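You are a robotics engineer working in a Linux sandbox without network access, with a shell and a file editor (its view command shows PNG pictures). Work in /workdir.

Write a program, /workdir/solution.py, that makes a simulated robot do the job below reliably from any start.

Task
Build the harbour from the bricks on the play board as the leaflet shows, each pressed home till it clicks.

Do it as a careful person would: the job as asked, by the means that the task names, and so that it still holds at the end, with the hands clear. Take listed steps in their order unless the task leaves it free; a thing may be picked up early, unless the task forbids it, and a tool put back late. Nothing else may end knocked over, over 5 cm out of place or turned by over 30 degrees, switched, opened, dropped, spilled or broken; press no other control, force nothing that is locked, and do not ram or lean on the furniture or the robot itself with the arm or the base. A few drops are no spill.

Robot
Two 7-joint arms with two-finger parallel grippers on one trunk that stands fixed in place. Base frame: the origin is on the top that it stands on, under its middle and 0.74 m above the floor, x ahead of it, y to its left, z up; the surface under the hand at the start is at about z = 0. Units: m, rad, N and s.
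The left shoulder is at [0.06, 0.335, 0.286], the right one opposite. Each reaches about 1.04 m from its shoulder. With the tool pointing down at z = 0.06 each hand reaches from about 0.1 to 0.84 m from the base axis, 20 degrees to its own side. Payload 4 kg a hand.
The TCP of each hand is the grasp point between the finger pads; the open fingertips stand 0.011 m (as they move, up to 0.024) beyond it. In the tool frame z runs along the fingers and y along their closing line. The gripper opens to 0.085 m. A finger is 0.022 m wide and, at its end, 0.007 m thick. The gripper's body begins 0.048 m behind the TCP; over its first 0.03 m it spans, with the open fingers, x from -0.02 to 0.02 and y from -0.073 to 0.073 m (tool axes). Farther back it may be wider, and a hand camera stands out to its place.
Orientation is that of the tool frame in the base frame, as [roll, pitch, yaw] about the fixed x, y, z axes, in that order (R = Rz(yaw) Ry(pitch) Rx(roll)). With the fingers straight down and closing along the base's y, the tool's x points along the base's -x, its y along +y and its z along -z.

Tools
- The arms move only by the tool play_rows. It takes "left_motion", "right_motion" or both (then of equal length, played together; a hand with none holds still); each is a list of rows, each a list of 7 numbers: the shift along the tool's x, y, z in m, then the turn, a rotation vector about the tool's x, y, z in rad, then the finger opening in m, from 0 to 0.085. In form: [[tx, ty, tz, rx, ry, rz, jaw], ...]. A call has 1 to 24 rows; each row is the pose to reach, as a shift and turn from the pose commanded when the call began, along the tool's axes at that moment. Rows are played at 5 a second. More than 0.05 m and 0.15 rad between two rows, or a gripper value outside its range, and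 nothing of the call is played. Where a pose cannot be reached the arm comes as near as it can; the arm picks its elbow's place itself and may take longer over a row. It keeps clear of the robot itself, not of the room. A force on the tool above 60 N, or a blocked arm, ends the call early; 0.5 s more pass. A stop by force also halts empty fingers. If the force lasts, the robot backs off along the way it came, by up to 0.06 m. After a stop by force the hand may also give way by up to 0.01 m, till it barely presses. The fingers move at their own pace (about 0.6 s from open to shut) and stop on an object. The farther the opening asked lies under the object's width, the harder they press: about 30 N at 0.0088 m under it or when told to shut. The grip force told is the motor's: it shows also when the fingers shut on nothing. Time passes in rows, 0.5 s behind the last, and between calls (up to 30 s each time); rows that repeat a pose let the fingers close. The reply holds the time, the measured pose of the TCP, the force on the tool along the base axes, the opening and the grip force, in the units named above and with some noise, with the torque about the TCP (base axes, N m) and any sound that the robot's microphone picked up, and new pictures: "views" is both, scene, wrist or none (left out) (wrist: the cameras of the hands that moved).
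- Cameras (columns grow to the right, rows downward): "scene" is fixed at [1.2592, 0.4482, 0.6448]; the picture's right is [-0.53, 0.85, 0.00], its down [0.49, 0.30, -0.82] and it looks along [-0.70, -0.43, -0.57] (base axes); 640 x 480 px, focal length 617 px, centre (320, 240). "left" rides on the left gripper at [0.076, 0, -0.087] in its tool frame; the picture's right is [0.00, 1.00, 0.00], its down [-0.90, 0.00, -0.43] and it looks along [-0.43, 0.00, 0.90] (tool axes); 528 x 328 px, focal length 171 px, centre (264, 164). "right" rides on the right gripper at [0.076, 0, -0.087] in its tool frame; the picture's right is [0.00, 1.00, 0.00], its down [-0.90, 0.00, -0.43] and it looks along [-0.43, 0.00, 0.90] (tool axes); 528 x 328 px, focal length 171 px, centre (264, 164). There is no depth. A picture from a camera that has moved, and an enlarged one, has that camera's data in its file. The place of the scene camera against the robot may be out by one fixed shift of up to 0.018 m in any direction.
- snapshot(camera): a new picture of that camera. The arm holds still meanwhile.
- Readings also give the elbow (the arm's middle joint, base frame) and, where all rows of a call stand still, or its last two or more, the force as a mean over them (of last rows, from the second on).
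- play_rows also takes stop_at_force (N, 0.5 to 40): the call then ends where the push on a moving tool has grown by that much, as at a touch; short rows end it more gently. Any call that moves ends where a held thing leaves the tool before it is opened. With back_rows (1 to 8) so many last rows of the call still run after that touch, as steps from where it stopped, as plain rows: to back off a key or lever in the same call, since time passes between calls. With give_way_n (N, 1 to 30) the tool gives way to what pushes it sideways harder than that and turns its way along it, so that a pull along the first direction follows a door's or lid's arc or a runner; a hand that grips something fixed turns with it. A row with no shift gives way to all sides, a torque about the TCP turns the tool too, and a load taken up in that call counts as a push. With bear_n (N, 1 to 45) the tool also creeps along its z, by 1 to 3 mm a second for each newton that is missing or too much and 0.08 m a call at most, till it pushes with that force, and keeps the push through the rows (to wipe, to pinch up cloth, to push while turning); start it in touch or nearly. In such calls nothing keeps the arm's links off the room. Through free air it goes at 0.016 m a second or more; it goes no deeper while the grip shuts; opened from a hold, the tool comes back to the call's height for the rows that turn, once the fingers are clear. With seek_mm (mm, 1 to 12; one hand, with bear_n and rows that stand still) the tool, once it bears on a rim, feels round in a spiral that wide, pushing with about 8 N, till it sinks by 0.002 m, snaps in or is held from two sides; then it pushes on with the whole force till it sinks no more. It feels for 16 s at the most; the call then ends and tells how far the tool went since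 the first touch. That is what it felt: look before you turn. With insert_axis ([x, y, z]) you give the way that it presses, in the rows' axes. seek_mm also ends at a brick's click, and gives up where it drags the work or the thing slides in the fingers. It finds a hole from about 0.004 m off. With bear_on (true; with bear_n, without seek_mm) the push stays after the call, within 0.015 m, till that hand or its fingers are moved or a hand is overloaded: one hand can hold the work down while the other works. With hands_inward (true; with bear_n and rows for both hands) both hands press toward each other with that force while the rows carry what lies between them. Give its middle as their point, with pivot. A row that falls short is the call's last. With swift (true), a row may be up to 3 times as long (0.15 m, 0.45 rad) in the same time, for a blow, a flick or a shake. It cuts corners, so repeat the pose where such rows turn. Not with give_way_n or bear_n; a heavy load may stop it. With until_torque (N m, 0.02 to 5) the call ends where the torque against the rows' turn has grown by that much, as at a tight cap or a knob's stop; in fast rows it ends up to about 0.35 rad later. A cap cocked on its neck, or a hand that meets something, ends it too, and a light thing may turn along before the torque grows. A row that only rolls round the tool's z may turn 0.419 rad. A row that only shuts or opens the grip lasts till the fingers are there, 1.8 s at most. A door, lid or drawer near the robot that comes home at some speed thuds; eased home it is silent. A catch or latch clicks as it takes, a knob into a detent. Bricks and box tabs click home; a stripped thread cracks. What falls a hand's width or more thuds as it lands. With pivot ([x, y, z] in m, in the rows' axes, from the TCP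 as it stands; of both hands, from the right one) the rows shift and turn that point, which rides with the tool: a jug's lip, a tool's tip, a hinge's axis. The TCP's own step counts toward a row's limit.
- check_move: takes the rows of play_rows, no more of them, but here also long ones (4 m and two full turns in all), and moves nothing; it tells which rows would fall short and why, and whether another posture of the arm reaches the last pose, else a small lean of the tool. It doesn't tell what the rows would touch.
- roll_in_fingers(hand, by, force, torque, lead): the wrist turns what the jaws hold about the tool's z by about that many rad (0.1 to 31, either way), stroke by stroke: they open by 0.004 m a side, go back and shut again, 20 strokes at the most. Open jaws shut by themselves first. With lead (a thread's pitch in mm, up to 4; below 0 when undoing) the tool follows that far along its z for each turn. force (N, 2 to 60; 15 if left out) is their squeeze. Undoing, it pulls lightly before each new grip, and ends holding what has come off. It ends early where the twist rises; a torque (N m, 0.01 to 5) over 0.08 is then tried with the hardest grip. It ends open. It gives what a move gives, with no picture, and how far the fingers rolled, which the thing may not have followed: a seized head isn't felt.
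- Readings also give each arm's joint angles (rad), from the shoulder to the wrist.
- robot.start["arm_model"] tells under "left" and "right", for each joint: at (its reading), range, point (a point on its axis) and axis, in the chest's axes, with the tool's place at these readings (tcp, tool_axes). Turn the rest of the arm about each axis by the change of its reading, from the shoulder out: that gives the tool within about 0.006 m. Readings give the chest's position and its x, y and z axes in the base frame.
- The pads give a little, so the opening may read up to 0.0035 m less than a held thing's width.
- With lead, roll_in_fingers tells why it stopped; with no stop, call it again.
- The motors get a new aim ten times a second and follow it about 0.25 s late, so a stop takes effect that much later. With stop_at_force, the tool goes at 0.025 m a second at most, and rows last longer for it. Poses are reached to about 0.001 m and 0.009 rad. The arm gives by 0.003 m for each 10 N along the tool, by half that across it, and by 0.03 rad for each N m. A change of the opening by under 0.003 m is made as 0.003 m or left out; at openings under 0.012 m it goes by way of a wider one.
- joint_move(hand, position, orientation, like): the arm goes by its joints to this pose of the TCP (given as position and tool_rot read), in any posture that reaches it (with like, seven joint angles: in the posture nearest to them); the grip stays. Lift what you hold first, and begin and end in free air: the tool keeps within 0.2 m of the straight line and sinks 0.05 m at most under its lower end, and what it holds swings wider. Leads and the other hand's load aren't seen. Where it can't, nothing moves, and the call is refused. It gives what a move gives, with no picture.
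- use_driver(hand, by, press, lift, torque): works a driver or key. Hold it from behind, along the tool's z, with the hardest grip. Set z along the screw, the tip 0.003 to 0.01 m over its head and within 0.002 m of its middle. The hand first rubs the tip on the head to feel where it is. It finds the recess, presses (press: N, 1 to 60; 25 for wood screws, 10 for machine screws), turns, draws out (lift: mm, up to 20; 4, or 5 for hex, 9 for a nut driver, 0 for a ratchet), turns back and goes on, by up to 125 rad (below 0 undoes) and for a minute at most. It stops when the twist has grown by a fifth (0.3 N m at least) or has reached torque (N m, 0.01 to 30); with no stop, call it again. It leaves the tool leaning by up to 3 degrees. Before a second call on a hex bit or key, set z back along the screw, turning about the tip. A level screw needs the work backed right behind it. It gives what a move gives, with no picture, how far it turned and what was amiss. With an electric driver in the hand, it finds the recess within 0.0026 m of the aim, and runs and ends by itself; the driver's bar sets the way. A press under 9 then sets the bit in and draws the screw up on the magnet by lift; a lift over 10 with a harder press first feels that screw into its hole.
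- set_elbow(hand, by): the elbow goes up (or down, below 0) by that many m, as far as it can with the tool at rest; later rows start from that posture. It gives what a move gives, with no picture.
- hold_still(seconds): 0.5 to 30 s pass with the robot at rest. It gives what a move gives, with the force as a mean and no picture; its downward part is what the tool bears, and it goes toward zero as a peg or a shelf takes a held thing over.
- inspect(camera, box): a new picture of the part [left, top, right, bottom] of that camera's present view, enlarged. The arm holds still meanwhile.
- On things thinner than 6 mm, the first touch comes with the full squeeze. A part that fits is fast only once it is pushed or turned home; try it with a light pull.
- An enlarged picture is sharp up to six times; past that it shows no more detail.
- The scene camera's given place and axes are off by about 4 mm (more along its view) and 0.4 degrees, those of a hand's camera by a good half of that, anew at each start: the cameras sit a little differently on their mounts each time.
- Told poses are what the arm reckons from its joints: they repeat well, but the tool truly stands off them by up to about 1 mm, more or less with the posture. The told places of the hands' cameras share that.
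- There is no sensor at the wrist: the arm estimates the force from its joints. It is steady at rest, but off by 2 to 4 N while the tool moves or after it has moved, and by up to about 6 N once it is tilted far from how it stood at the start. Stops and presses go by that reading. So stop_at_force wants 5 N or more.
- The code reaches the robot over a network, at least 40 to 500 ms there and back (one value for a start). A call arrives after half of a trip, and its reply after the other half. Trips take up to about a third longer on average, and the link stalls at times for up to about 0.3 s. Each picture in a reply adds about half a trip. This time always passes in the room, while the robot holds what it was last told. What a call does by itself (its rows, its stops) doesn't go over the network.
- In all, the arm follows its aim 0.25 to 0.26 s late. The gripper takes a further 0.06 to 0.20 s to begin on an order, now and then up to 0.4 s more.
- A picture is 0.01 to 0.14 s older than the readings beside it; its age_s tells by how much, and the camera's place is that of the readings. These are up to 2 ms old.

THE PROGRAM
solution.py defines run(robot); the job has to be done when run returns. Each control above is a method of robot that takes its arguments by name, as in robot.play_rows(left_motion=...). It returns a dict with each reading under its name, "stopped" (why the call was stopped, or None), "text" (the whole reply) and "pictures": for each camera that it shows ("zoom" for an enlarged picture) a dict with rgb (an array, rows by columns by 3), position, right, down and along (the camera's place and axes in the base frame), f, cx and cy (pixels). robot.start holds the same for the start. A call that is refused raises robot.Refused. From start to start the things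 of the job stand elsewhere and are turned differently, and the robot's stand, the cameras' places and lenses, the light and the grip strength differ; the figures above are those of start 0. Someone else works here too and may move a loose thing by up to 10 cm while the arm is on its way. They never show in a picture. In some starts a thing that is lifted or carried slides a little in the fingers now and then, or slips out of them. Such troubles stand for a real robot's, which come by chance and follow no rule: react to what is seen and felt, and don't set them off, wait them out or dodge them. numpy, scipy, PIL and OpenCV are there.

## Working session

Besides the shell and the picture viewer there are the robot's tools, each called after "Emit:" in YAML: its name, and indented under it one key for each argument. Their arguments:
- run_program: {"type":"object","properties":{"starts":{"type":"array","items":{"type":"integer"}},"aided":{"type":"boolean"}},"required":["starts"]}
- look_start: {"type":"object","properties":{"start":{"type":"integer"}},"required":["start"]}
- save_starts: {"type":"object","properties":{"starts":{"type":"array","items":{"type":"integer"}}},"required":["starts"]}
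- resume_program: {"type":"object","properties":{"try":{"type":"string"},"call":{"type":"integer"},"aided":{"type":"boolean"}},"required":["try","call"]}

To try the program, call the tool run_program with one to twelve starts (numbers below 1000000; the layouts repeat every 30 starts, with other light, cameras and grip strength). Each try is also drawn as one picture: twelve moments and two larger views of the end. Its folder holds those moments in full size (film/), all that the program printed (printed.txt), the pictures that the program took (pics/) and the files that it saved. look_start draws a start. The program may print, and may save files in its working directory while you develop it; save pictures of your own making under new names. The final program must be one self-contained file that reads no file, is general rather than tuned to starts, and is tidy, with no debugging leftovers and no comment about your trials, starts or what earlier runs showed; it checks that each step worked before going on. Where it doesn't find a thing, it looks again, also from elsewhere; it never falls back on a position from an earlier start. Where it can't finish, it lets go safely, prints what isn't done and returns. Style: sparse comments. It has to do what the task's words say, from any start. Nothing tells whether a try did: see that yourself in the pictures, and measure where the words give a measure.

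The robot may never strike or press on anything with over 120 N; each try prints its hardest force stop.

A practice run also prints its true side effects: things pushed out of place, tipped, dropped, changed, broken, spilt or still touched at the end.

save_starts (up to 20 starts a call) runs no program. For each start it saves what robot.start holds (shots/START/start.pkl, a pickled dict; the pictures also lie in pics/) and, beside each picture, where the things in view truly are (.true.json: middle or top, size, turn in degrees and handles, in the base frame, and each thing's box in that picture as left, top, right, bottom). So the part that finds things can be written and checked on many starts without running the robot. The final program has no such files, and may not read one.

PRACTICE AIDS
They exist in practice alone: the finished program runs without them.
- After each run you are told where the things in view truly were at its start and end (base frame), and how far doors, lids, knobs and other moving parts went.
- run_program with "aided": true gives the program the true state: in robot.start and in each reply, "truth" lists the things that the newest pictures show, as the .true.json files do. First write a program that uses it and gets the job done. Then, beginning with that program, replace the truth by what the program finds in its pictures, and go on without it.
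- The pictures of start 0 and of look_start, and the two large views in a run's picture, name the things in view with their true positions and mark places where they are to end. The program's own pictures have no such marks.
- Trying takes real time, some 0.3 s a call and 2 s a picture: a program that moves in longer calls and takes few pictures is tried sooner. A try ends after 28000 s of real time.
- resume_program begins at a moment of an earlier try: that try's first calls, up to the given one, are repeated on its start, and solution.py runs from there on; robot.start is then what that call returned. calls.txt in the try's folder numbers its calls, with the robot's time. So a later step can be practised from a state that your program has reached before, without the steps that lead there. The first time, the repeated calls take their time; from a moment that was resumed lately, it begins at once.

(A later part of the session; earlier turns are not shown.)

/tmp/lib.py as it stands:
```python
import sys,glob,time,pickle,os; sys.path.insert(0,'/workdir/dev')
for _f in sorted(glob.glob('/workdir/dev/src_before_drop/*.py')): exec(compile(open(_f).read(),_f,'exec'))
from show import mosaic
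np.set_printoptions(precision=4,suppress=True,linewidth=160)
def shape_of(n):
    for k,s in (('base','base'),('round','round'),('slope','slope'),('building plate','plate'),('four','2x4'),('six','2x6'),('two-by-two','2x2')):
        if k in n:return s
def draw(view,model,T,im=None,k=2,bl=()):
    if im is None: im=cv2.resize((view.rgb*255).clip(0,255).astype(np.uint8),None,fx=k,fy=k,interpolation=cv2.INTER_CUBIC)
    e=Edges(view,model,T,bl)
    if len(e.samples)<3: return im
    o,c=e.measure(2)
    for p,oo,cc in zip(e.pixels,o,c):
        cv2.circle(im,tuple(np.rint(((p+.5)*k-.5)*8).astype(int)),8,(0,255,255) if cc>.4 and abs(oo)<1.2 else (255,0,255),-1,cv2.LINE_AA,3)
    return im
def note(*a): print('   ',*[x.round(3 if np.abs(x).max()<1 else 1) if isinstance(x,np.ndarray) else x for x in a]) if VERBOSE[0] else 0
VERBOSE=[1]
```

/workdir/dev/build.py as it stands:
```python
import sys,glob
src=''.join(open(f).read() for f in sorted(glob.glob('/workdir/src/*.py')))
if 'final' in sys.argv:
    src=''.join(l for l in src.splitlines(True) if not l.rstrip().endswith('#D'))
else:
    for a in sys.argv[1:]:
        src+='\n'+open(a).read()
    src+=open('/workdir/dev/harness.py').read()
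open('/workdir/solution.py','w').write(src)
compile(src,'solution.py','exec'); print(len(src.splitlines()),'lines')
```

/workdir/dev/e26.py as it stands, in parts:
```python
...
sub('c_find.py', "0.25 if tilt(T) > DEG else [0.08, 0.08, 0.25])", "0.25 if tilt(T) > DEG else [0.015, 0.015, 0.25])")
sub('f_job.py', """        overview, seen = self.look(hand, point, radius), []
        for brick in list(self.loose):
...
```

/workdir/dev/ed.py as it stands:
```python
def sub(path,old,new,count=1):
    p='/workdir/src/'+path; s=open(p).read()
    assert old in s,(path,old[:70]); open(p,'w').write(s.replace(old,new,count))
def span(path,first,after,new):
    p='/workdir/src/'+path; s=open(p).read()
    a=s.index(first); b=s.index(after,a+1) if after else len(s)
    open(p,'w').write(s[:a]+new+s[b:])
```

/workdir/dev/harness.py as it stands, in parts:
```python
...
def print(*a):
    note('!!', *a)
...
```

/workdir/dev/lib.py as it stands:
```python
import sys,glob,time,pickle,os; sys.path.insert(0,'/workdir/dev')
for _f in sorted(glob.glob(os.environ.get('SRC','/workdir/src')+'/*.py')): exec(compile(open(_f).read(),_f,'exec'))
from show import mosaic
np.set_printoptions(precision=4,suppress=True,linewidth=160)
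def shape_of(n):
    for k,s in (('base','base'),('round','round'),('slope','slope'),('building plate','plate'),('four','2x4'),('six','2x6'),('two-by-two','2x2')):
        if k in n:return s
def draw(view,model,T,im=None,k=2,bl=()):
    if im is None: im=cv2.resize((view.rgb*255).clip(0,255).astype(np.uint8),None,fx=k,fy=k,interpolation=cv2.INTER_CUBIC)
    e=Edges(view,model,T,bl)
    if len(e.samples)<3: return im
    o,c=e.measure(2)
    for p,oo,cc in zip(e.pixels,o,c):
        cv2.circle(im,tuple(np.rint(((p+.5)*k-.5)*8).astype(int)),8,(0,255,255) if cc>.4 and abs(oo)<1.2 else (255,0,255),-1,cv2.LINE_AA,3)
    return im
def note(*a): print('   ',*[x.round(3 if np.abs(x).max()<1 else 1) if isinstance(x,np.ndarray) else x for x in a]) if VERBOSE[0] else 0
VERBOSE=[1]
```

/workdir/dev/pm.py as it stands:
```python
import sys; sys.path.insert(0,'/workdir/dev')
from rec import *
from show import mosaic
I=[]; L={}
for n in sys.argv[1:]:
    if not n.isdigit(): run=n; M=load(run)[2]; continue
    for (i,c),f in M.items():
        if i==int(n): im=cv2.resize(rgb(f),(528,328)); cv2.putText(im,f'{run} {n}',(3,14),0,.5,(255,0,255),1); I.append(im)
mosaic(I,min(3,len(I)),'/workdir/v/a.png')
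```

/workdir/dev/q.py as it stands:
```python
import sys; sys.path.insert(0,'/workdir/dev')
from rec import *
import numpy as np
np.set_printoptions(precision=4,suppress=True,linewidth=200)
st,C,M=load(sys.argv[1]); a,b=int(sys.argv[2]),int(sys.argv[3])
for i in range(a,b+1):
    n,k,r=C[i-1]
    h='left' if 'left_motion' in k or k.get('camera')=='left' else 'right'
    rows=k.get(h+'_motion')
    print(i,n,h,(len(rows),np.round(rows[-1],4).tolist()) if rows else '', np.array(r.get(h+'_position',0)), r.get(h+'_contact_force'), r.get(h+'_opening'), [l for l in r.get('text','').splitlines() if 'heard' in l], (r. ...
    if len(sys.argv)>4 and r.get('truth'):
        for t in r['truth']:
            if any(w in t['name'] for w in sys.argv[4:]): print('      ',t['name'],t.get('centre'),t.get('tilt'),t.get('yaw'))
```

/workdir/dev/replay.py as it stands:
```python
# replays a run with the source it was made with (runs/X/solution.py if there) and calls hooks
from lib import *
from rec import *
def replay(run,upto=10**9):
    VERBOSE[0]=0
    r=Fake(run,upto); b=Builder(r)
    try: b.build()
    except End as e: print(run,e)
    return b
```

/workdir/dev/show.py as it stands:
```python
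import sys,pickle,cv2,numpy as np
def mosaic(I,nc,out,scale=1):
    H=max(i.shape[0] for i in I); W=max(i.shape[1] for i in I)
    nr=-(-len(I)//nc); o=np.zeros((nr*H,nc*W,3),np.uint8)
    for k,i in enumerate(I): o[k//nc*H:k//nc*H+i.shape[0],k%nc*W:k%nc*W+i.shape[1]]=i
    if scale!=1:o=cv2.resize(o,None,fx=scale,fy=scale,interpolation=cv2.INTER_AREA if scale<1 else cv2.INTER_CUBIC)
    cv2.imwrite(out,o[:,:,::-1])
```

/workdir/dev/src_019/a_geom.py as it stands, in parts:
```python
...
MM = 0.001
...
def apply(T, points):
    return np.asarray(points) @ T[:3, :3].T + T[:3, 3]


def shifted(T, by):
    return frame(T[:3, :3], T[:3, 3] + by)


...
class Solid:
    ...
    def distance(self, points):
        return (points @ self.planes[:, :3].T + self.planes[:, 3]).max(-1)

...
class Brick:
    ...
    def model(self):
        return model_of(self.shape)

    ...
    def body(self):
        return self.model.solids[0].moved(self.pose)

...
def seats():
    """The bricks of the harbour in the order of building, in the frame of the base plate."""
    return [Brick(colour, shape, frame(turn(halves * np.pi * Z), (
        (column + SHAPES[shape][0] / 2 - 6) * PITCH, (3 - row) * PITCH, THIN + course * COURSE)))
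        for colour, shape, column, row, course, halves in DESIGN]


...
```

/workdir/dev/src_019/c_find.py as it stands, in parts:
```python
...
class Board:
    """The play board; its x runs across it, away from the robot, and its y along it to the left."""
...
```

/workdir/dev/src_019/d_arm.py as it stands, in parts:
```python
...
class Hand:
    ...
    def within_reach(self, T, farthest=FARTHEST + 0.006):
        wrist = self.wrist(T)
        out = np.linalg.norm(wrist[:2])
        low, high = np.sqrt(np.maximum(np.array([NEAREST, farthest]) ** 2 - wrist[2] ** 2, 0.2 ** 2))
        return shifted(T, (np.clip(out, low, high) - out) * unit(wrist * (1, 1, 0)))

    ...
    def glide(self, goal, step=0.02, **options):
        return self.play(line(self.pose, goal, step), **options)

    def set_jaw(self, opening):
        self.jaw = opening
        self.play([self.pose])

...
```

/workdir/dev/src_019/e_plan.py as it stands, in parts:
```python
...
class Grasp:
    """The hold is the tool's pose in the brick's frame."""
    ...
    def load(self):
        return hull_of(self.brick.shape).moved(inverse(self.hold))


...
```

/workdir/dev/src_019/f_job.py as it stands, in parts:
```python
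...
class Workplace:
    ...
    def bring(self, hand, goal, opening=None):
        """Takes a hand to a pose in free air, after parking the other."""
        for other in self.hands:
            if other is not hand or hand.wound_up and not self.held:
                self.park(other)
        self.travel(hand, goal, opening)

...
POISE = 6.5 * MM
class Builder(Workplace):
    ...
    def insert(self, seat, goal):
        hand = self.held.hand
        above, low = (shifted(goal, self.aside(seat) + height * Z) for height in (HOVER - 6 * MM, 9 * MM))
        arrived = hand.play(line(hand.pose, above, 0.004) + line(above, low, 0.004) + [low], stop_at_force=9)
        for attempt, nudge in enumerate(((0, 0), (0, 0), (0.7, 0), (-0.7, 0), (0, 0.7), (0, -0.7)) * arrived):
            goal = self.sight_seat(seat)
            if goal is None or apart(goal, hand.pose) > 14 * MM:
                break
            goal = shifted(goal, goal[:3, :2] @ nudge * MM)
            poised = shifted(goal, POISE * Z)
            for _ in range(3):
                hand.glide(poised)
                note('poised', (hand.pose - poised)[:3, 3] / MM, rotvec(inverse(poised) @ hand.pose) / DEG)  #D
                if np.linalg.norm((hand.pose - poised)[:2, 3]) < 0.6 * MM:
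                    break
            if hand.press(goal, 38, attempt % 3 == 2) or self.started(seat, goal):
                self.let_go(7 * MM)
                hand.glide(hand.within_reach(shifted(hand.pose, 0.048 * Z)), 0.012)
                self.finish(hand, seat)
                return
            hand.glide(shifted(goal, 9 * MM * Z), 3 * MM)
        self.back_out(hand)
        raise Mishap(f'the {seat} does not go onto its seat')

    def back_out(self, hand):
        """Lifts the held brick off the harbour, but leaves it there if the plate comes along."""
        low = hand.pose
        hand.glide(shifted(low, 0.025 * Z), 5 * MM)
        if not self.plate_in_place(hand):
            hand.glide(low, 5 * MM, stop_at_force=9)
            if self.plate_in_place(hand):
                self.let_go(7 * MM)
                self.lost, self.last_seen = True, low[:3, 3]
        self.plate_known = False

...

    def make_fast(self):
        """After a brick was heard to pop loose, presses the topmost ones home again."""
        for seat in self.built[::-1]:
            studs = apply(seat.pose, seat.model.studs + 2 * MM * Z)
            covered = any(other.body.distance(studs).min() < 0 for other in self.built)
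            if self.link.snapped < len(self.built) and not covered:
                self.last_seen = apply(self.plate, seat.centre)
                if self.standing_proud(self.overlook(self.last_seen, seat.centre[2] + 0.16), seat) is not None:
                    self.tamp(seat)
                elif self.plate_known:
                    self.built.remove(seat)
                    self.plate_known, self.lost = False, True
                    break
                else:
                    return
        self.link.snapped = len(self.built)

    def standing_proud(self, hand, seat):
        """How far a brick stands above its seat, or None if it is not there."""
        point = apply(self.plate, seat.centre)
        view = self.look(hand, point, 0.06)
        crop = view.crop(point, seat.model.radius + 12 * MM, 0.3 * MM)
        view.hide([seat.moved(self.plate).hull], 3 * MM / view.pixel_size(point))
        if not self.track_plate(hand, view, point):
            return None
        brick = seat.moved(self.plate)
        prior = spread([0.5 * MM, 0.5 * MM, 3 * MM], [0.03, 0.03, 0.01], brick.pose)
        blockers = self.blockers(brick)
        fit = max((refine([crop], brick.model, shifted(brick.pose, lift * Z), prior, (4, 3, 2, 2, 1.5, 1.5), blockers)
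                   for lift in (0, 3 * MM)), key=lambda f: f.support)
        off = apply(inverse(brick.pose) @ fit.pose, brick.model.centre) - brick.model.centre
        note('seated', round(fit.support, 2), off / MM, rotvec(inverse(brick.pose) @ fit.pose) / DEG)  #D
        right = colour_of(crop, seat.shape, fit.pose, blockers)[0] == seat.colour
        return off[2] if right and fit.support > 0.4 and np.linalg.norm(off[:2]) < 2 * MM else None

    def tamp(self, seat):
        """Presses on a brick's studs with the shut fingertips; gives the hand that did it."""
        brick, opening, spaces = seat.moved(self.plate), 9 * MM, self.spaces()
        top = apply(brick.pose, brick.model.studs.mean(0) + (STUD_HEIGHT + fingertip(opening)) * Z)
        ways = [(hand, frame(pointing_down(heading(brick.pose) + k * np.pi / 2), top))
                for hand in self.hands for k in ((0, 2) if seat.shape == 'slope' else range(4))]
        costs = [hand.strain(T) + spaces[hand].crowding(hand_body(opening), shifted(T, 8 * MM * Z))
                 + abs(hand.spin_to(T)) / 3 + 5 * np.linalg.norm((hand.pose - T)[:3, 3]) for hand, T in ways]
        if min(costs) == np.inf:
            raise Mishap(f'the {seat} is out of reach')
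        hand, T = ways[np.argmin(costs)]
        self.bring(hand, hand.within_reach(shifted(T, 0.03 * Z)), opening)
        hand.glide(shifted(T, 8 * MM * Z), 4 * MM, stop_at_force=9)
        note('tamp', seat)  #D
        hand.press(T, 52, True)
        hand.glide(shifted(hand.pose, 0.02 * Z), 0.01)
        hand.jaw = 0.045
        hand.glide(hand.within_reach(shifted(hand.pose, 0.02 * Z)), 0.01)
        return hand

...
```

```bash
cd /workdir; export OMP_NUM_THREADS=1; python3 dev/pm.py 019_start47 358 367 391 393 395 405; grep -n -E 'press|built' runs/019_start47/log.txt | cut -d: -f2- | cut -c1-100 | sed -n '1,75p' | awk '/built/{print prev " || " $0} {prev=$0}' | cut -c1-150; python3 dev/q.py 019_start47 360 366; python3 dev/q.py 019_start47 388 398
```

```text
[69 119] press [ 0.7  0.7 -2.4] [0.9 0.1 6.7] [0.697 0.539] 1 || [73 124] === built 1 grey 2x4 1
[90 152] press [1.3 0.7 0. ] [ 0.6 -0.7 11.5] [0.373 0.428] 1 || [94 156] === built 2 grey 2x4 2
[113 185] press [ 0.849 -0.172 -0.451] [-1.9  2.6 29.2] [-0.04   0.905] 1 || [117 189] === built 3 grey 2x4 3
[135 217] press [0.541 0.189 0.123] [ 0.   0.4 19.4] [0.076 0.316] 1 || [139 222] === built 4 red 2x4 4
[157 247] press [ 0.41   0.274 -0.272] [ 0.1  1.1 18.4] [0.085 0.292] 1 || [161 251] === built 5 yellow 2x4 5
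[178 278] press [-0.176 -0.321 -0.091] [-1.2  1.7 14.8] [-0.045  0.473] 1 || [182 283] === built 6 white round 6
[200 309] press [ 0.403 -0.717 -0.388] [-0.2 -0.2 22.2] [-0.1    0.547] 1 || [204 314] === built 7 red 2x4 7
[223 344] press [ 0.284  0.481 -0.928] [ 1.1  1.9 12.1] [-0.045  0.241] 1 || [227 348] === built 8 red round 8
[245 373] press [ 0.743 -0.017  0.165] [-0.8 -1.7 13.9] [-0.205  0.342] 1 || [249 377] === built 9 green slope 9
[269 411] press [ 0.368 -0.257  0.53 ] [-0.3 -0.4 20.2] [-0.466  0.566] 1 || [273 415] === built 10 green slope 10
[294 445] press [-0.3  0.2 -1.1] [-0.4  1.2 25.4] [0.093 0.785] 1 || [298 450] === built 11 black slope 11
[317 481] press [0.319 0.009 0.271] [ 1.   0.4 13.8] [-0.065  0.173] 1 || [321 485] === built 12 black slope 12
[340 517] press [ 0.036 -0.006  0.002] [ 1.3 -0.5 13. ] [-0.113  0.511] 1 || [344 521] === built 13 white round 13
360 play_rows left (1, [0.0006, 0.0006, -0.0001, 0.0005, 0.002, -0.0065, 0.0]) [0.5204 0.0448 0.1287] [0.6, 1.0, 2.0] 0.0316 [] 
361 play_rows left (6, [-0.0002, -0.0, 0.0104, -0.0015, -0.0088, 0.0029, 0.0]) [0.5208 0.0449 0.1255] [1.4, -0.2, 12.2] 0.0316 [] 
362 play_rows left (2, [-0.0004, 0.0003, 0.0057, -0.0025, -0.0085, 0.0004, 0.0]) [0.5209 0.0449 0.1255] [1.2, -0.5, 20.1] 0.0316 [] 
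363 play_rows left (2, [-0.0005, 0.0003, 0.0057, -0.0026, -0.0086, 0.0004, 0.0]) [0.5209 0.0448 0.1253] [-1.4, 1.1, 30.6] 0.0316 [] 
364 play_rows left (2, [-0.0005, 0.0003, 0.0052, -0.0023, -0.0077, 0.0003, 0.0]) [0.5209 0.0447 0.1242] [-0.7, 0.1, 36.5] 0.0316 [] 
365 play_rows left (1, [-0.0004, 0.0001, 0.0023, -0.001, -0.0034, 0.0001, 0.0]) [0.5203 0.046  0.1157] [3.2, 0.0, 20.0] 0.0316 [] 
366 play_rows left (3, [0.0004, -0.0008, -0.016, 0.0073, 0.024, -0.001, 0.0]) [0.5178 0.0467 0.1157] [0.3, 0.9, 1.9] 0.0316 [] 
388 play_rows left (2, [-0.0002, 0.0002, 0.0052, -0.0023, -0.0077, 0.0004, 0.0]) [0.5182 0.0467 0.1137] [-1.2, 1.5, 36.8] 0.0316 [] 
389 play_rows left (1, [-0.0002, 0.0001, 0.0017, -0.0008, -0.0026, 0.0001, 0.0]) [0.5178 0.0469 0.1061] [2.2, -0.4, 27.3] 0.0316 [] 
390 play_rows left (3, [-0.0, -0.0009, -0.0162, 0.0074, 0.0243, -0.0013, 0.0]) [0.5165 0.0482 0.1062] [0.3, 1.1, 3.1] 0.0316 [] 
391 inspect left  0 None None [] 
392 play_rows left (5, [-0.0008, -0.0003, -0.0139, -0.0004, 0.018, -0.0007, 0.0]) [0.517  0.0477 0.1197] [1.3, 1.0, -0.9] 0.0316 ['heard: pop'] 
393 inspect left  0 None None [] 
394 play_rows left (5, [-0.0042, 0.0002, -0.0246, 0.0, 0.0, 0.0, 0.0]) [0.5179 0.0478 0.1444] [-0.3, 0.7, 1.3] 0.0316 [] 
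395 snapshot left  0 None None [] 
396 play_rows left (5, [0.0034, 0.0005, 0.0245, 0.002, -0.009, -0.0001, 0.0]) [0.517  0.0478 0.1197] [0.9, 1.3, 2.2] 0.0316 [] 
397 snapshot left  0 None None [] 
398 play_rows left (1, [0.0, 0.0, 0.0, 0.0, 0.0, 0.0, 0.0386]) [0.517  0.0476 0.1196] [0.6, 0.5, 2.1] 0.0384 [] 
```

View /workdir/v/a.png

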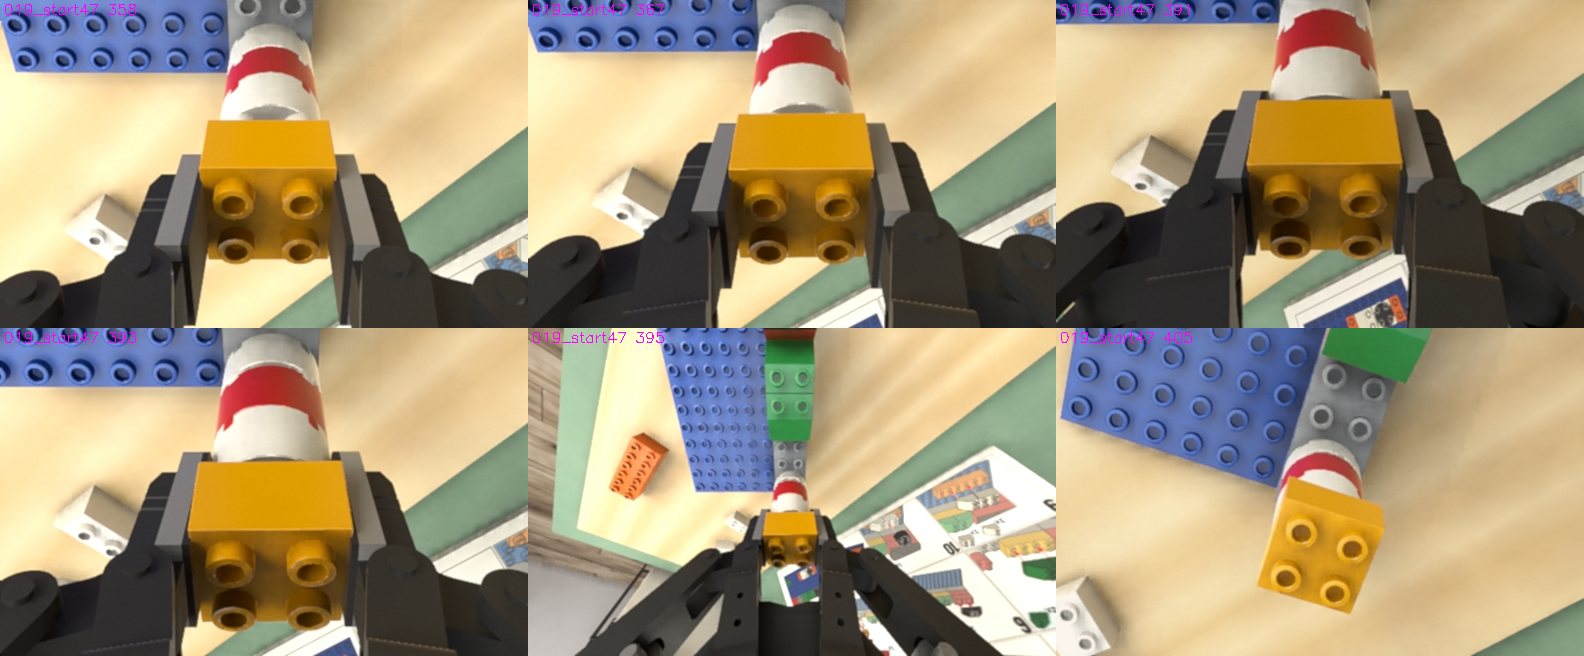

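```bash
cd /workdir; export OMP_NUM_THREADS=1; cat > dev/x_tower.py <<'EOF'
import pickle,sys,numpy as np
st,C=pickle.load(open('runs/019_start47/calls.pkl','rb'))
for i in (344,356,358,367,369,380,382,391,393,397,405):
    T=C[i-1][2].get('truth') or []
    print(i,' | '.join(f"{t['name'][:9]} {np.round(np.array(t['centre'])*1000,1)} y{t['yaw']} t{t['tilt']}" for t in T if ('round' in t['name'] and t['centre'][2]>.04) or 'yellow two-by-two' in t['name']))
EOF
python3 dev/x_tower.py; grep -h -B1 -A3 'no click' runs/01[3789]_*/log.txt | grep 'no click' | cut -c1-80 | awk '{$1="";$2="";print}' | tr '\n' ';'
```

```text
344 white rou [517.  48.  46.] y40.0 t0 | red round [517.  48.  66.] y-50.0 t0 | white rou [517.  48.  85.] y40.0 t0 | yellow tw [580. 379.  21.] y-2.0 t0
356 white rou [517.  48.  46.] y40.0 t0 | red round [517.  48.  66.] y-50.0 t0 | white rou [517.  48.  85.] y40.0 t0 | yellow tw [519.  48. 142.] y40.0 t0
358 white rou [517.  48.  46.] y40.0 t0 | red round [517.  48.  66.] y-50.0 t0 | white rou [517.  48.  85.] y40.0 t0 | yellow tw [518.  47. 113.] y40.0 t2
367 white rou [515.  49.  46.] y40.0 t0 | red round [515.  49.  66.] y-50.0 t0 | white rou [515.  49.  85.] y40.0 t0 | yellow tw [516.  48. 110.] y40.0 t1
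369 white rou [515.  49.  46.] y40.0 t0 | red round [515.  49.  66.] y-50.0 t0 | white rou [515.  49.  85.] y40.0 t0 | yellow tw [519.  47. 126.] y40.0 t1
380 white rou [515.  49.  46.] y40.0 t0 | red round [515.  49.  66.] y-50.0 t0 | white rou [515.  49.  85.] y40.0 t0 | yellow tw [516.  49. 141.] y40.0 t0
382 white rou [515.  49.  46.] y40.0 t0 | red round [515.  49.  66.] y-50.0 t0 | white rou [515.  49.  85.] y40.0 t0 | yellow tw [516.  48. 113.] y40.0 t0
391 white rou [514.  50.  46.] y40.0 t0 | red round [514.  50.  66.] y-50.0 t0 | white rou [514.  50.  85.] y40.0 t0 | yellow tw [515.  49. 108.] y40.0 t0
393 white rou [515.  49.  59.] y40.0 t3 | red round [516.  49.  79.] y-50.0 t1 | white rou [515.  49.  98.] y40.0 t1 | yellow tw [516.  48. 121.] y40.0 t1
397 white rou [514.  50.  57.] y40.0 t3 | red round [514.  49.  79.] y-50.0 t1 | white rou [514.  49.  98.] y40.0 t1 | yellow tw [515.  48. 121.] y40.0 t0
405 white rou [514.  50.  46.] y40.0 t0 | red round [513.  51.  68.] y-50.0 t5 | white rou [512.  52.  87.] y40.0 t5 | yellow tw [512.  52. 110.] y40.0 t5
  no click None;  no click [-1.1 -0.4 4. ];  no click [-0.1 -0.1 2.5];  no click [-0. -0.2 2.8];  no click [-0. -0.5 3.5];  no click None;  no click [-0.3 -0.6 4.2];  no click [-0.4 0. 2.3];  no click [-0.5 -1. 4.5];  no click [ 0.1 -0.2 1.1];  no click [-0.1 -0. 3.5];  no click [-0.248 -0.039 0.777];  no click [ 0.2 -0.2 2.6];  no click None;  no click [ 0.278 -0.025 0.745];  no click [-0.287 -0.339 -0.253];  no click [-1. 0.5 2. ];  no click [-0.3 -0.7 4.4];  no click [ 0.151 -0.128 0.804];  no click [-0. -0. 3.5];  no click [-0.4 0. 2.5];  no click None;  no click [ 0.3 -0.1 3.7];  no click [0.3 0. 2.5];  no click [-0.4 -0.2 4.9];  no click [-0.1 0. 3. ];  no click None;  no click [0.218 0.045 0.747];  no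 click [0.1 0. 3.5];  no click None;  no click None;  no click [ 0.1 -0.1 2.6];  no click [-0.2 -0.2 3. ];  no click [ 0.3 -0.2 3.3];  no click [0.009 0.137 0.631];  no click [-0.1 -0.1 3.5];  no click None;  no click [-0.4 0.4 2.2];  no click [-0.4 -0.2 2. ];  no click [-0.1 0.1 3.8];  no click [-0.2 -0.3 3. ];  no click [-0.2 0.1 4. ];  no click None;  no click [ 0.2 -0.1 3.2];  no click None;  no click [-0.2 0.4 3.2];  no click None;  no click None;  no click None;  no click None;  no click [-0.2 -0. 3.7];  no click [0.406 0.053 0.787];  no click [0.15 0.177 0.213];  no click [-0. -0.1 4. ];  no click [0.363 0.234 0.325];  no click [0.3 2.3 1.5];  no click [0.074 0. 0.921];  no click [ 0.025 -0.13 0.352];  no click [-0.2 0. 2.9];  no click None;  no click None;  no click [-0.5 -0.1 3.1];  no click [-0.1 -0.3 3.4];  no click [ 0.522 -0.136 0.773];  no click [ 0. -0.1 3.9];  no click [-0. 0. 3.3];  no click [-0.3 0.1 2.5];  no click None;  no click [ 0.2 -0. 4.6];  no click [-0.1 0.2 4. ];  no click [-2. -3.2 -3.5];  no click [-0.3 0.2 4.5];  no click [ 0.5 -0.9 3.6];  no click None;  no click None;  no click [ 0.1 -0. 3. ];  no click [-0.08 0.157 0.409];  no click [0.5 0.3 4.5];  no click [-0.1 -0. 2.4];
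```

```bash
cd /workdir; export OMP_NUM_THREADS=1; cat > dev/attempts.py <<'EOF'
import sys,glob,re,collections
cnt=collections.Counter(); shown=0
for run in sorted(r for a in sys.argv[1:] for r in glob.glob(f'runs/{a}/log.txt')):
    seq=[]; cur=None; intamp=False
    for l in open(run):
        w=l.split('] ',1)[-1].strip()
        nums=lambda s:[float(x) for x in re.findall(r'-?\d+\.?\d*(?:e-?\d+)?',s)]
        if w.startswith('press'):
            v=nums(w)
            if cur is None: cur=[v[2],v[5],v[2],v[-1]]; seq.append(cur)
            cur[1]=max(cur[1],v[5]); cur[2]=v[2]; cur[3]=v[-1]
            continue
        cur=None
        if w.startswith('tamp'): seq.append('T')
        elif w.startswith('no click'): seq.append('nc'+(''if 'None' in w else '(%.1f %.1f %.1f)'%tuple(nums(w))))
        elif w.startswith('!!') and 'seat' in w: seq.append('!!')
        elif 'SOUND' in w and 'pop' in w: seq.append('POP')
        elif w.startswith('=== built') or w.startswith('!! Stopped'):
            n=sum(isinstance(s,list) for s in seq)-seq.count('T'); cnt[n,seq.count('T')]+=1
            if n>1: print(run[5:-8],w[10:24],' '.join(s if isinstance(s,str) else f"{s[0]:.1f}>{s[2]:.1f}@{s[1]:.0f}{'C'*int(s[3]>0)}" for s in seq))
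            seq=[]
print(sorted(cnt.items()))
EOF
python3 dev/attempts.py '013_*' '017_*' '018_*' '019_*'
```

```text
013_start0 18 white 2x2 1 4.6>4.6@12 nc 4.2>1.9@36 nc(-1.1 -0.4 4.0) 2.7>-0.0@13C
013_start13 19 white slope 4.6>4.6@14 nc 0.8>0.5@12C
013_start14 11 black slope 4.3>1.7@36 nc(-0.3 -0.6 4.2) 2.1>-0.3@21C
013_start14 16 orange 2x6  4.2>-5.4@29 nc(-0.5 -1.0 4.5) !! 3.5>-4.4@29 nc(0.1 -0.2 1.1) T -0.5>-1.5@40C
013_start16 10 green slope 5.0>5.0@17 nc 0.5>0.5@9C
013_start3 10 green slope 3.9>1.3@37 nc(-0.3 -0.7 4.4) 2.7>-0.3@15C
013_start7 10 green slope 4.3>4.3@12 nc 2.9>0.1@14C
013_start9 14 yellow 2x2  4.0>2.7@38 nc(-0.4 -0.2 4.9) 2.2>-0.1@16C
017_start31 18 white 2x2 1 4.3>4.3@9 nc 2.3>-0.1@11C
017_start41 10 green slope 4.7>4.7@10 nc 2.6>-0.2@18C
017_start41 12 black slope 4.5>4.5@12 nc 2.7>-0.4@13C
017_start51 2 grey 2x4 2 4.3>4.3@11 nc 3.1>-0.1@36C
017_start58 4 red 2x4 4 4.7>4.7@12 nc 3.7>0.4@25C
017_start59 9 green slope  5.5>5.5@16 nc 0.9>0.1@24C
018_start10 5 yellow 2x4 5 4.4>4.4@13 nc 3.3>0.0@22C
018_start10 7 red 2x4 7 4.4>4.4@8 nc 3.6>0.2@20C
018_start10 9 green slope  6.2>6.2@16 nc 2.2>-1.0@22C
018_start10 19 white slope 4.5>4.5@11 nc 2.1>0.1@10C
019_start37 12 black slope 4.6>4.6@16 nc 2.0>-0.7@35C
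019_start43 18 white 2x2 1 4.4>4.4@10 nc 2.6>-0.4@14C
019_start44 7 red 2x4 7 4.6>4.6@10 nc(0.2 -0.0 4.6) 3.7>0.5@23C
019_start46 5 yellow 2x4 5 4.3>4.3@16 nc(-0.1 0.2 4.0) 2.7>-0.2@23C
019_start47 : no white rou 3.1>-6.7@34 nc(-0.3 0.2 4.5) !! 3.2>-4.9@35 nc(0.5 -0.9 3.6) POP !!
019_start54 5 yellow 2x4 5 4.3>4.3@10 nc 3.6>0.4@20C
019_start54 12 black slope 4.4>4.4@11 nc 3.9>1.2@36 nc(0.1 -0.0 3.0) T 1.8>-1.6@18C
019_start55 2 grey 2x4 2 4.2>3.8@36 nc(0.5 0.3 4.5) 3.2>0.0@21C
[((0, 0), 1), ((0, 1), 1), ((1, 0), 739), ((1, 1), 49), ((1, 2), 1), ((2, 0), 23), ((2, 1), 2), ((3, 0), 1)]
```

```bash
cd /workdir/dev; export OMP_NUM_THREADS=1; cat > e27.py <<'EOF'
from ed import *
sub('f_job.py', "enumerate(((0, 0), (0, 0), (0.7, 0), (-0.7, 0), (0, 0.7), (0, -0.7)) * arrived)", "enumerate(((0, 0), (0, 0), (-0.9, 0), (0.9, 0), (0, 0.7), (0, -0.7)) * arrived)")
sub('f_job.py', "            poised = shifted(goal, POISE * Z)\n", "            poised, height = shifted(goal, POISE * Z), self.held.hold[2, 3]\n")
sub('f_job.py', """                return
            hand.glide(shifted(goal, 9 * MM * Z), 3 * MM)
""", """                return
            if height - self.held.hold[2, 3] > 3 * MM:
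                self.regrip(height - self.held.hold[2, 3])
            hand.glide(shifted(goal, 9 * MM * Z), 3 * MM)
""")
sub('f_job.py', "    def back_out(self, hand):\n", '''    def regrip(self, slid):
        """Moves the pads back up a brick that they have slid down, lest they clamp the one beneath it."""
        hand = self.held.hand
        hand.set_jaw(hand.opening + 7 * MM)
        hand.glide(shifted(hand.pose, slid * Z), 4 * MM)
        hand.set_jaw(0.0)
        self.held.hold = shifted(self.held.hold, slid * Z)
        note('regrip', round(slid / MM, 1), round(hand.opening / MM, 1))  #D

    def back_out(self, hand):
''')
span('f_job.py', "    def make_fast(self):", "    def standing_proud(", '''    def make_fast(self):
        """After a brick was heard to pop loose, presses on the top of each stack until it clicks again."""
        for seat in self.built[::-1]:
            studs = apply(seat.pose, seat.model.studs + 2 * MM * Z)
            covered = any(other.body.distance(studs).min() < 0 for other in self.built)
            if self.link.snapped < len(self.built) and not covered:
                self.last_seen = apply(self.plate, seat.centre)
                hand = self.tamp(seat)
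                if self.link.snapped < len(self.built) and self.standing_proud(hand, seat) is None:
                    if not self.plate_known:
                        return
                    self.built.remove(seat)
                    self.plate_known, self.lost = False, True
                    break
        self.link.snapped = len(self.built)

''')
sub('f_job.py', """        self.bring(hand, hand.within_reach(shifted(T, 0.03 * Z)), opening)
        hand.glide(shifted(T, 8 * MM * Z), 4 * MM, stop_at_force=9)
""", """        self.bring(hand, hand.within_reach(shifted(T, 0.036 * Z)), opening)
        if not hand.glide(shifted(T, 8 * MM * Z), 4 * MM, stop_at_force=9):
            T = shifted(hand.pose, -4 * MM * Z)
""")
EOF
python3 e27.py; cat x_flip.py; cat drop.py | head -40; head -c 600 ../runs/019_start47/calls.txt; grep -n "" ../runs/019_start47/calls.txt | sed -n '402,404p' | cut -c1-150
```

```text
def run(robot):
    w=Workplace(robot); h=w.hands[1]
    def P(p,r): return frame(Rotation.from_euler('xyz',r).as_matrix(),p)
    h.glide(h.rest,0.04)
    for p,r in (([0.7081,-0.1695,0.15],[-3.141,0.001,0.275]),([0.5974,-0.084,0.1282],[3.14,-0.347,0.674]),([0.4994,-0.0043,0.1305],[-3.135,-0.668,1.025])):
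        h.glide(P(p,r),0.04); note(h.joints,np.array(h.posture(h.pose)))
    h.raise_elbow()
    for p,r in (([0.4897,-0.0053,0.1165],[-3.116,-0.642,1.029]),([0.499,-0.005,0.1186],[-3.128,-0.672,1.028]),([0.499,-0.005,0.1686],[-3.128,-0.672,1.028]),([0.5669,-0.0063,0.2252],[3.136,-0.129,0.646])):
        h.glide(P(p,r),0.04); note(h.joints,np.array(h.posture(h.pose)))
    h.glide(h.rest,0.04); note(h.joints)
    if h.joints[5]>0:
        ahead=h.drawn_in(0); straight = ahead @ frame(None, -WRIST * Z) @ frame(turn(1.4 * Y)) @ frame(None, WRIST * Z)
        note(straight[:3,3],np.array(h.posture(straight)))
        for T,like in ((straight,[0,-.1,0,1.8,2.9,-.2,-2.9]),(ahead,[0,-.1,0,1.8,3,-1.5,-3])):
            try: h.swing(T,like)
            except Mishap as m: note(m)
            note('forced',h.joints)
    h.raise_elbow()
    for _ in range(2):
        try: h.unwind()
        except Mishap as m: note(m)
        note(h.joints,h.pose[:3,3])
    _print('\n'.join(_LOG))

# ---- experiment: let bricks fall on their way
_rng = np.random.default_rng(int(__import__('time').time() * 1000) % 2 ** 31)
_done = set()
_place = Builder.place
def _dropping(self, seat):
    grasp = self.held; hand = grasp.hand
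    T = seating(hand, seat.moved(self.plate), grasp.hold, grasp.width, self.spaces()[hand])[1]
    if seat not in _done and T is not None:
        _done.add(seat)
        if _rng.random() < SHARE:
            goal = shifted(T, HOVER * Z)
            rows = route(hand, goal, self.spaces()[hand], hand_body(hand.opening, grasp.load), True)
            P = rows[min(len(rows) - 1, int(len(rows) * _rng.uniform(0.3, 1.25)))]
            a = _rng.uniform(0, 7)
            Q = shifted(P, _rng.uniform(0.015, 0.05) * Z) @ frame(turn(_rng.uniform(-.45, .8) * Y))
            P = Q if hand.strain(Q) < 3 else shifted(P, _rng.uniform(0, 0.05) * Z)
            self.travel(hand, hand.within_reach(P))
            hand.set_jaw(hand.opening + 0.005); hand.set_jaw(0.0)
            note('DROPPED', seat, hand.pose[:3, 3], hand.opening)
            self.plate_known = False
            raise Mishap('dropped on purpose')
    return _place(self, seat)
Builder.place = _dropping
SHARE = 0.35
1 0.1 s inspect
2 0.7 s inspect
3 1.2 s snapshot
4 4.7 s play_rows
5 8.1 s play_rows
6 12.9 s play_rows
7 17.4 s play_rows
8 19.9 s play_rows
9 20.1 s snapshot
10 22.6 s play_rows
11 25.1 s play_rows
12 25.3 s snapshot
13 26.9 s play_rows
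14 27.1 s inspect
15 27.5 s inspect
16 28.7 s inspect
17 29.4 s inspect
18 37.6 s inspect
19 40.2 s inspect
20 41.6 s inspect
21 47.0 s inspect
22 49.8 s inspect
23 50.7 s inspect
24 51.2 s inspect
25 56.2 s play_rows
26 58.7 s play_rows
27 58.9 s inspect
28 59.2 s inspect
29 60.0 s inspect
30 60.6 s inspect
31 61.0 s inspect
32 61.7 s inspect
33 62.3 s inspe402:402 594.2 s inspect
403:403 596.4 s inspect
404:404 597.9 s play_rows
```

```bash
cd /workdir; export OMP_NUM_THREADS=1; cat > dev/mk_state.py <<'EOF'
# SRC=<source of that run> python3 dev/mk_state.py run call [bricks to stop at] -> dev/state.py, a harness for resume_program
from replay import *
import base64,zlib
run,n=sys.argv[1],int(sys.argv[2]); stop=int(sys.argv[3]) if len(sys.argv)>3 else 20
b=replay(run,n); st=dict(b.link.start); st.pop('truth',0)
st['pictures']={k:{**p,'rgb':p['rgb'].shape} for k,p in st['pictures'].items()}
L=lambda x:np.asarray(x).tolist()
br=lambda k:(k.colour,k.shape,L(k.pose),float(k.support))
S=dict(start=st,board=(L(b.board.pose),L(b.board.half)),plate=L(b.plate),built=[b.seats.index(s) for s in b.built],loose=[br(k) for k in b.loose],
  snapped=b.link.snapped,lost=b.lost,known=bool(b.plate_known),last=L(b.last_seen),site=L(b.site),
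  hands=[dict(pose=L(h.pose),joints=L(h.joints),force=L(h.force),opening=h.opening,jaw=float(h.jaw),rest=L(h.rest),correction=L(h.correction),gain=L(h.gain)) for h in b.hands],
  held=b.held and (b.hands.index(b.held.hand),br(b.held.brick),L(b.held.hold),float(b.held.width),float(b.held.opening)))
print(len(b.built),b.link.snapped,b.held and b.held.brick,b.lost,b.plate_known)
open('dev/state.py','w').write(f'''
import base64 as _b, zlib as _z, pickle as _p
_S=_p.loads(_z.decompress(_b.b64decode({base64.b64encode(zlib.compress(pickle.dumps(S)))!r})))
_init=Builder.__init__
def _resumed(self,robot):
    st=dict(_S['start']); st['pictures']={{k:{{**p,'rgb':np.zeros(p['rgb'],np.uint8)}} for k,p in st['pictures'].items()}}
    robot.start=st; _init(self,robot); A=np.array
    br=lambda k:Brick(k[0],k[1],A(k[2]),k[3])
    self.board=Board(np.eye(3)); self.board.pose,self.board.half=map(A,_S['board'])
    self.plate,self.site,self.last_seen=A(_S['plate']),A(_S['site']),A(_S['last'])
    self.built=[self.seats[i] for i in _S['built']]; self.loose=[br(k) for k in _S['loose']]; self.seats=self.seats[:{stop}]
    self.link.snapped,self.lost,self.plate_known,self.surveyed=_S['snapped'],_S['lost'],_S['known'],True
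    for h,d in zip(self.hands,_S['hands']):
        for k,v in d.items(): setattr(h,k,A(v) if isinstance(v,list) else v)
        h.calibrate=lambda:True
    if _S['held']: i,k,hold,w,o=_S['held']; self.held=Grasp(0,self.hands[i],br(k),A(hold),w,o)
Builder.__init__=_resumed
''')
EOF
SRC=/workdir/dev/src_019 python3 dev/mk_state.py 019_start47 353 15 && cp dev/state.py dev/state353.py && SRC=/workdir/dev/src_019 python3 dev/mk_state.py 019_start47 403 15 && cp dev/state.py dev/state403.py && python3 dev/build.py dev/state353.py
```

```text
019_start47 end
13 13 yellow 2x2 False True
the yellow 2x2 does not go onto its seat; trying again
the yellow 2x2 does not go onto its seat; trying again
019_start47 end
13 12 None True True
2413 lines
```

Emit:
resume_program:
  try: "019_start47"
  call: 353
  aided: true

```text
start 47: the program ran to its end; ended at 628 s after 67 calls; force stops 0; side effects: none; picture: runs/020_start47/film.png
truly, at the start (base frame, m): blue base plate middle [0.643, 0.003, 0.014], turned 130.0 degrees; grey two-by-four brick middle [0.609, 0.307, 0.021], turned -91.0 degrees; grey two-by-four brick middle [0.636, -0.16, 0.021], turned -148.0 degrees; grey two-by-four brick middle [0.71, 0.337, 0.021], turned -32.0 degrees; red two-by-four brick middle [0.493, 0.341, 0.021], turned -133.0 degrees; yellow two-by-four brick middle [0.482, -0.219, 0.021], turned -149.0 degrees; white round brick middle [0.593, 0.181, 0.021], turned 72.0 degrees; red two-by-four brick middle [0.463, -0.35, 0.021], turned -165.0 degrees; red round brick middle [0.613, -0.309, 0.021], turned -93.0 degrees; green two-by-two sloped brick middle [0.543, -0.285, 0.021], turned -15.0 degrees; green two-by-two sloped brick middle [0.673, -0.344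, 0.021], turned 26.0 degrees; black two-by-two sloped brick middle [0.682, -0.255, 0.021], turned 91.0 degrees; black two-by-two sloped brick middle [0.661, 0.417, 0.012], turned 149.0 degrees; white round brick middle [0.628, -0.226, 0.021], turned -12.0 degrees; yellow two-by-two brick middle [0.58, 0.379, 0.021], turned -2.0 degrees; red two-by-two building plate middle [0.725, -0.205, 0.013], turned 71.0 degrees
truly, at the end (base frame, m): blue base plate middle [0.604, 0.017, 0.014], turned 130.0 degrees; grey two-by-four brick middle [0.526, 0.036, 0.027], turned -50.0 degrees; grey two-by-four brick middle [0.567, -0.013, 0.027], turned 130.0 degrees; grey two-by-four brick middle [0.608, -0.063, 0.027], turned -50.0 degrees; red two-by-four brick middle [0.608, -0.062, 0.066], turned 130.0 degrees; yellow two-by-four brick middle [0.567, -0.013, 0.046], turned 130.0 degrees; white round brick middle [0.516, 0.048, 0.046], turned 40.0 degrees; red two-by-four brick middle [0.608, -0.063, 0.046], turned 130.0 degrees; red round brick middle [0.516, 0.048, 0.066], turned -50.0 degrees; green two-by-two sloped brick middle [0.577, -0.026, 0.066], turned -50.0 degrees; green two-by-two sloped brick middle [0.557, -0.001, 0.066], turned 130.0 degrees; black two-by-two sloped brick middle [0.618, -0.075, 0.085], turned -50.0 degrees; black two-by-two sloped brick middle [0.598, -0.05, 0.085], turned 130.0 degrees; white round brick middle [0.516, 0.048, 0.085], turned 40.0 degrees; yellow two-by-two brick middle [0.516, 0.048, 0.104], turned 40.0 degrees; red two-by-two building plate middle [0.516, 0.048, 0.117], turned 130.0 degrees
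[67 628] !! The harbour is built. [67 628] real 158 cpu 4
```

```bash
cd /workdir; export OMP_NUM_THREADS=1; grep -E 'press|regrip|no click|!!|built|tamp|SOUND|seated' runs/020_start47/log.txt | cut -c1-110 | head -30; python3 dev/build.py dev/state403.py
```

```text
[9 549] press [0.2 0.7 3.3] [-0.8 -0.3  9.7] [-0.07  0.08] 0
[10 550] press [0.3 0.6 3.3] [-1.7  0.4 19.3] [-0.128  0.278] 0
[11 552] press [0.3 0.4 3.1] [-2.1  0.3 27. ] [0.199 0.537] 0
[12 553] press [-0.   0.4  1.8] [-2.2  1.5 34.6] [0.098 0.628] 0
[13 554] press [0.1 0.4 1.5] [-1.9  1.3 35. ] [-0.084  0.804] 0
[14 554] press [-1.1  1.7 -9.9] [ 1.   0.1 20.8] [0.  1.4] 0
[16 556] no click [-1.2  1.   1.5]
[19 559] seated 0.88 [0.4 0.3 2.2] [ 0.188 -0.337  0.11 ]
[21 563] tamp yellow 2x2
[22 565] press [-0.6  0.2  1.5] [-0.4 -0.7  8.7] [-0.015  0.246] 0
[23 566] press [-0.3  0.1 -1.1] [-0.7 -0.9 13.1] [-0.214  0.373] 1
[27 569] seated 0.88 [ 0.224  0.245 -0.197] [-0.077 -0.135  0.136]
[27 569] === built 14 yellow 2x2 14
[60 616] press [0.7 0.2 2.3] [-0.4 -2.3  7. ] [0.181 0.366] 0
[61 617] press [ 0.522  0.27  -0.384] [ 0.1 -2.  10.7] [0.412 0.48 ] 1
[65 622] seated 0.89 [-0.098  0.024 -0.221] [ 0.068 -0.081 -0.114]
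[65 622] === built 15 red plate 15
[67 628] !! The harbour is built.
2413 lines
```

Emit:
resume_program:
  try: "019_start47"
  call: 403
  aided: true

```text
start 47: the program ran to its end; ended at 835 s after 180 calls; force stops 0; side effects: none; picture: runs/021_start47/film.png
truly, at the start (base frame, m): blue base plate middle [0.643, 0.003, 0.014], turned 130.0 degrees; grey two-by-four brick middle [0.609, 0.307, 0.021], turned -91.0 degrees; grey two-by-four brick middle [0.636, -0.16, 0.021], turned -148.0 degrees; grey two-by-four brick middle [0.71, 0.337, 0.021], turned -32.0 degrees; red two-by-four brick middle [0.493, 0.341, 0.021], turned -133.0 degrees; yellow two-by-four brick middle [0.482, -0.219, 0.021], turned -149.0 degrees; white round brick middle [0.593, 0.181, 0.021], turned 72.0 degrees; red two-by-four brick middle [0.463, -0.35, 0.021], turned -165.0 degrees; red round brick middle [0.613, -0.309, 0.021], turned -93.0 degrees; green two-by-two sloped brick middle [0.543, -0.285, 0.021], turned -15.0 degrees; green two-by-two sloped brick middle [0.673, -0.344, 0.021], turned 26.0 degrees; black two-by-two sloped brick middle [0.682, -0.255, 0.021], turned 91.0 degrees; black two-by-two sloped brick middle [0.661, 0.417, 0.012], turned 149.0 degrees; white round brick middle [0.628, -0.226, 0.021], turned -12.0 degrees; yellow two-by-two brick middle [0.58, 0.379, 0.021], turned -2.0 degrees; red two-by-two building plate middle [0.725, -0.205, 0.013], turned 71.0 degrees
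truly, at the end (base frame, m): blue base plate middle [0.593, 0.027, 0.014], turned 131.0 degrees; grey two-by-four brick middle [0.515, 0.043, 0.027], turned -49.0 degrees; grey two-by-four brick middle [0.557, -0.005, 0.027], turned 131.0 degrees; grey two-by-four brick middle [0.599, -0.053, 0.027], turned -49.0 degrees; red two-by-four brick middle [0.599, -0.053, 0.066], turned 131.0 degrees; yellow two-by-four brick middle [0.557, -0.005, 0.046], turned 131.0 degrees; white round brick middle [0.504, 0.055, 0.046], turned 41.0 degrees; red two-by-four brick middle [0.599, -0.053, 0.046], turned 131.0 degrees; red round brick middle [0.504, 0.055, 0.066], turned -49.0 degrees; green two-by-two sloped brick middle [0.568, -0.017, 0.066], turned -49.0 degrees; green two-by-two sloped brick middle [0.547, 0.007, 0.066], turned 131.0 degrees; black two-by-two sloped brick middle [0.61, -0.065, 0.085], turned -49.0 degrees; black two-by-two sloped brick middle [0.589, -0.041, 0.085], turned 131.0 degrees; white round brick middle [0.504, 0.055, 0.085], turned 41.0 degrees; yellow two-by-two brick middle [0.504, 0.055, 0.104], turned 41.0 degrees; red two-by-two building plate middle [0.505, 0.055, 0.117], turned 131.0 degrees
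[180 835] !! The harbour is built. [180 835] real 472 cpu 9
```

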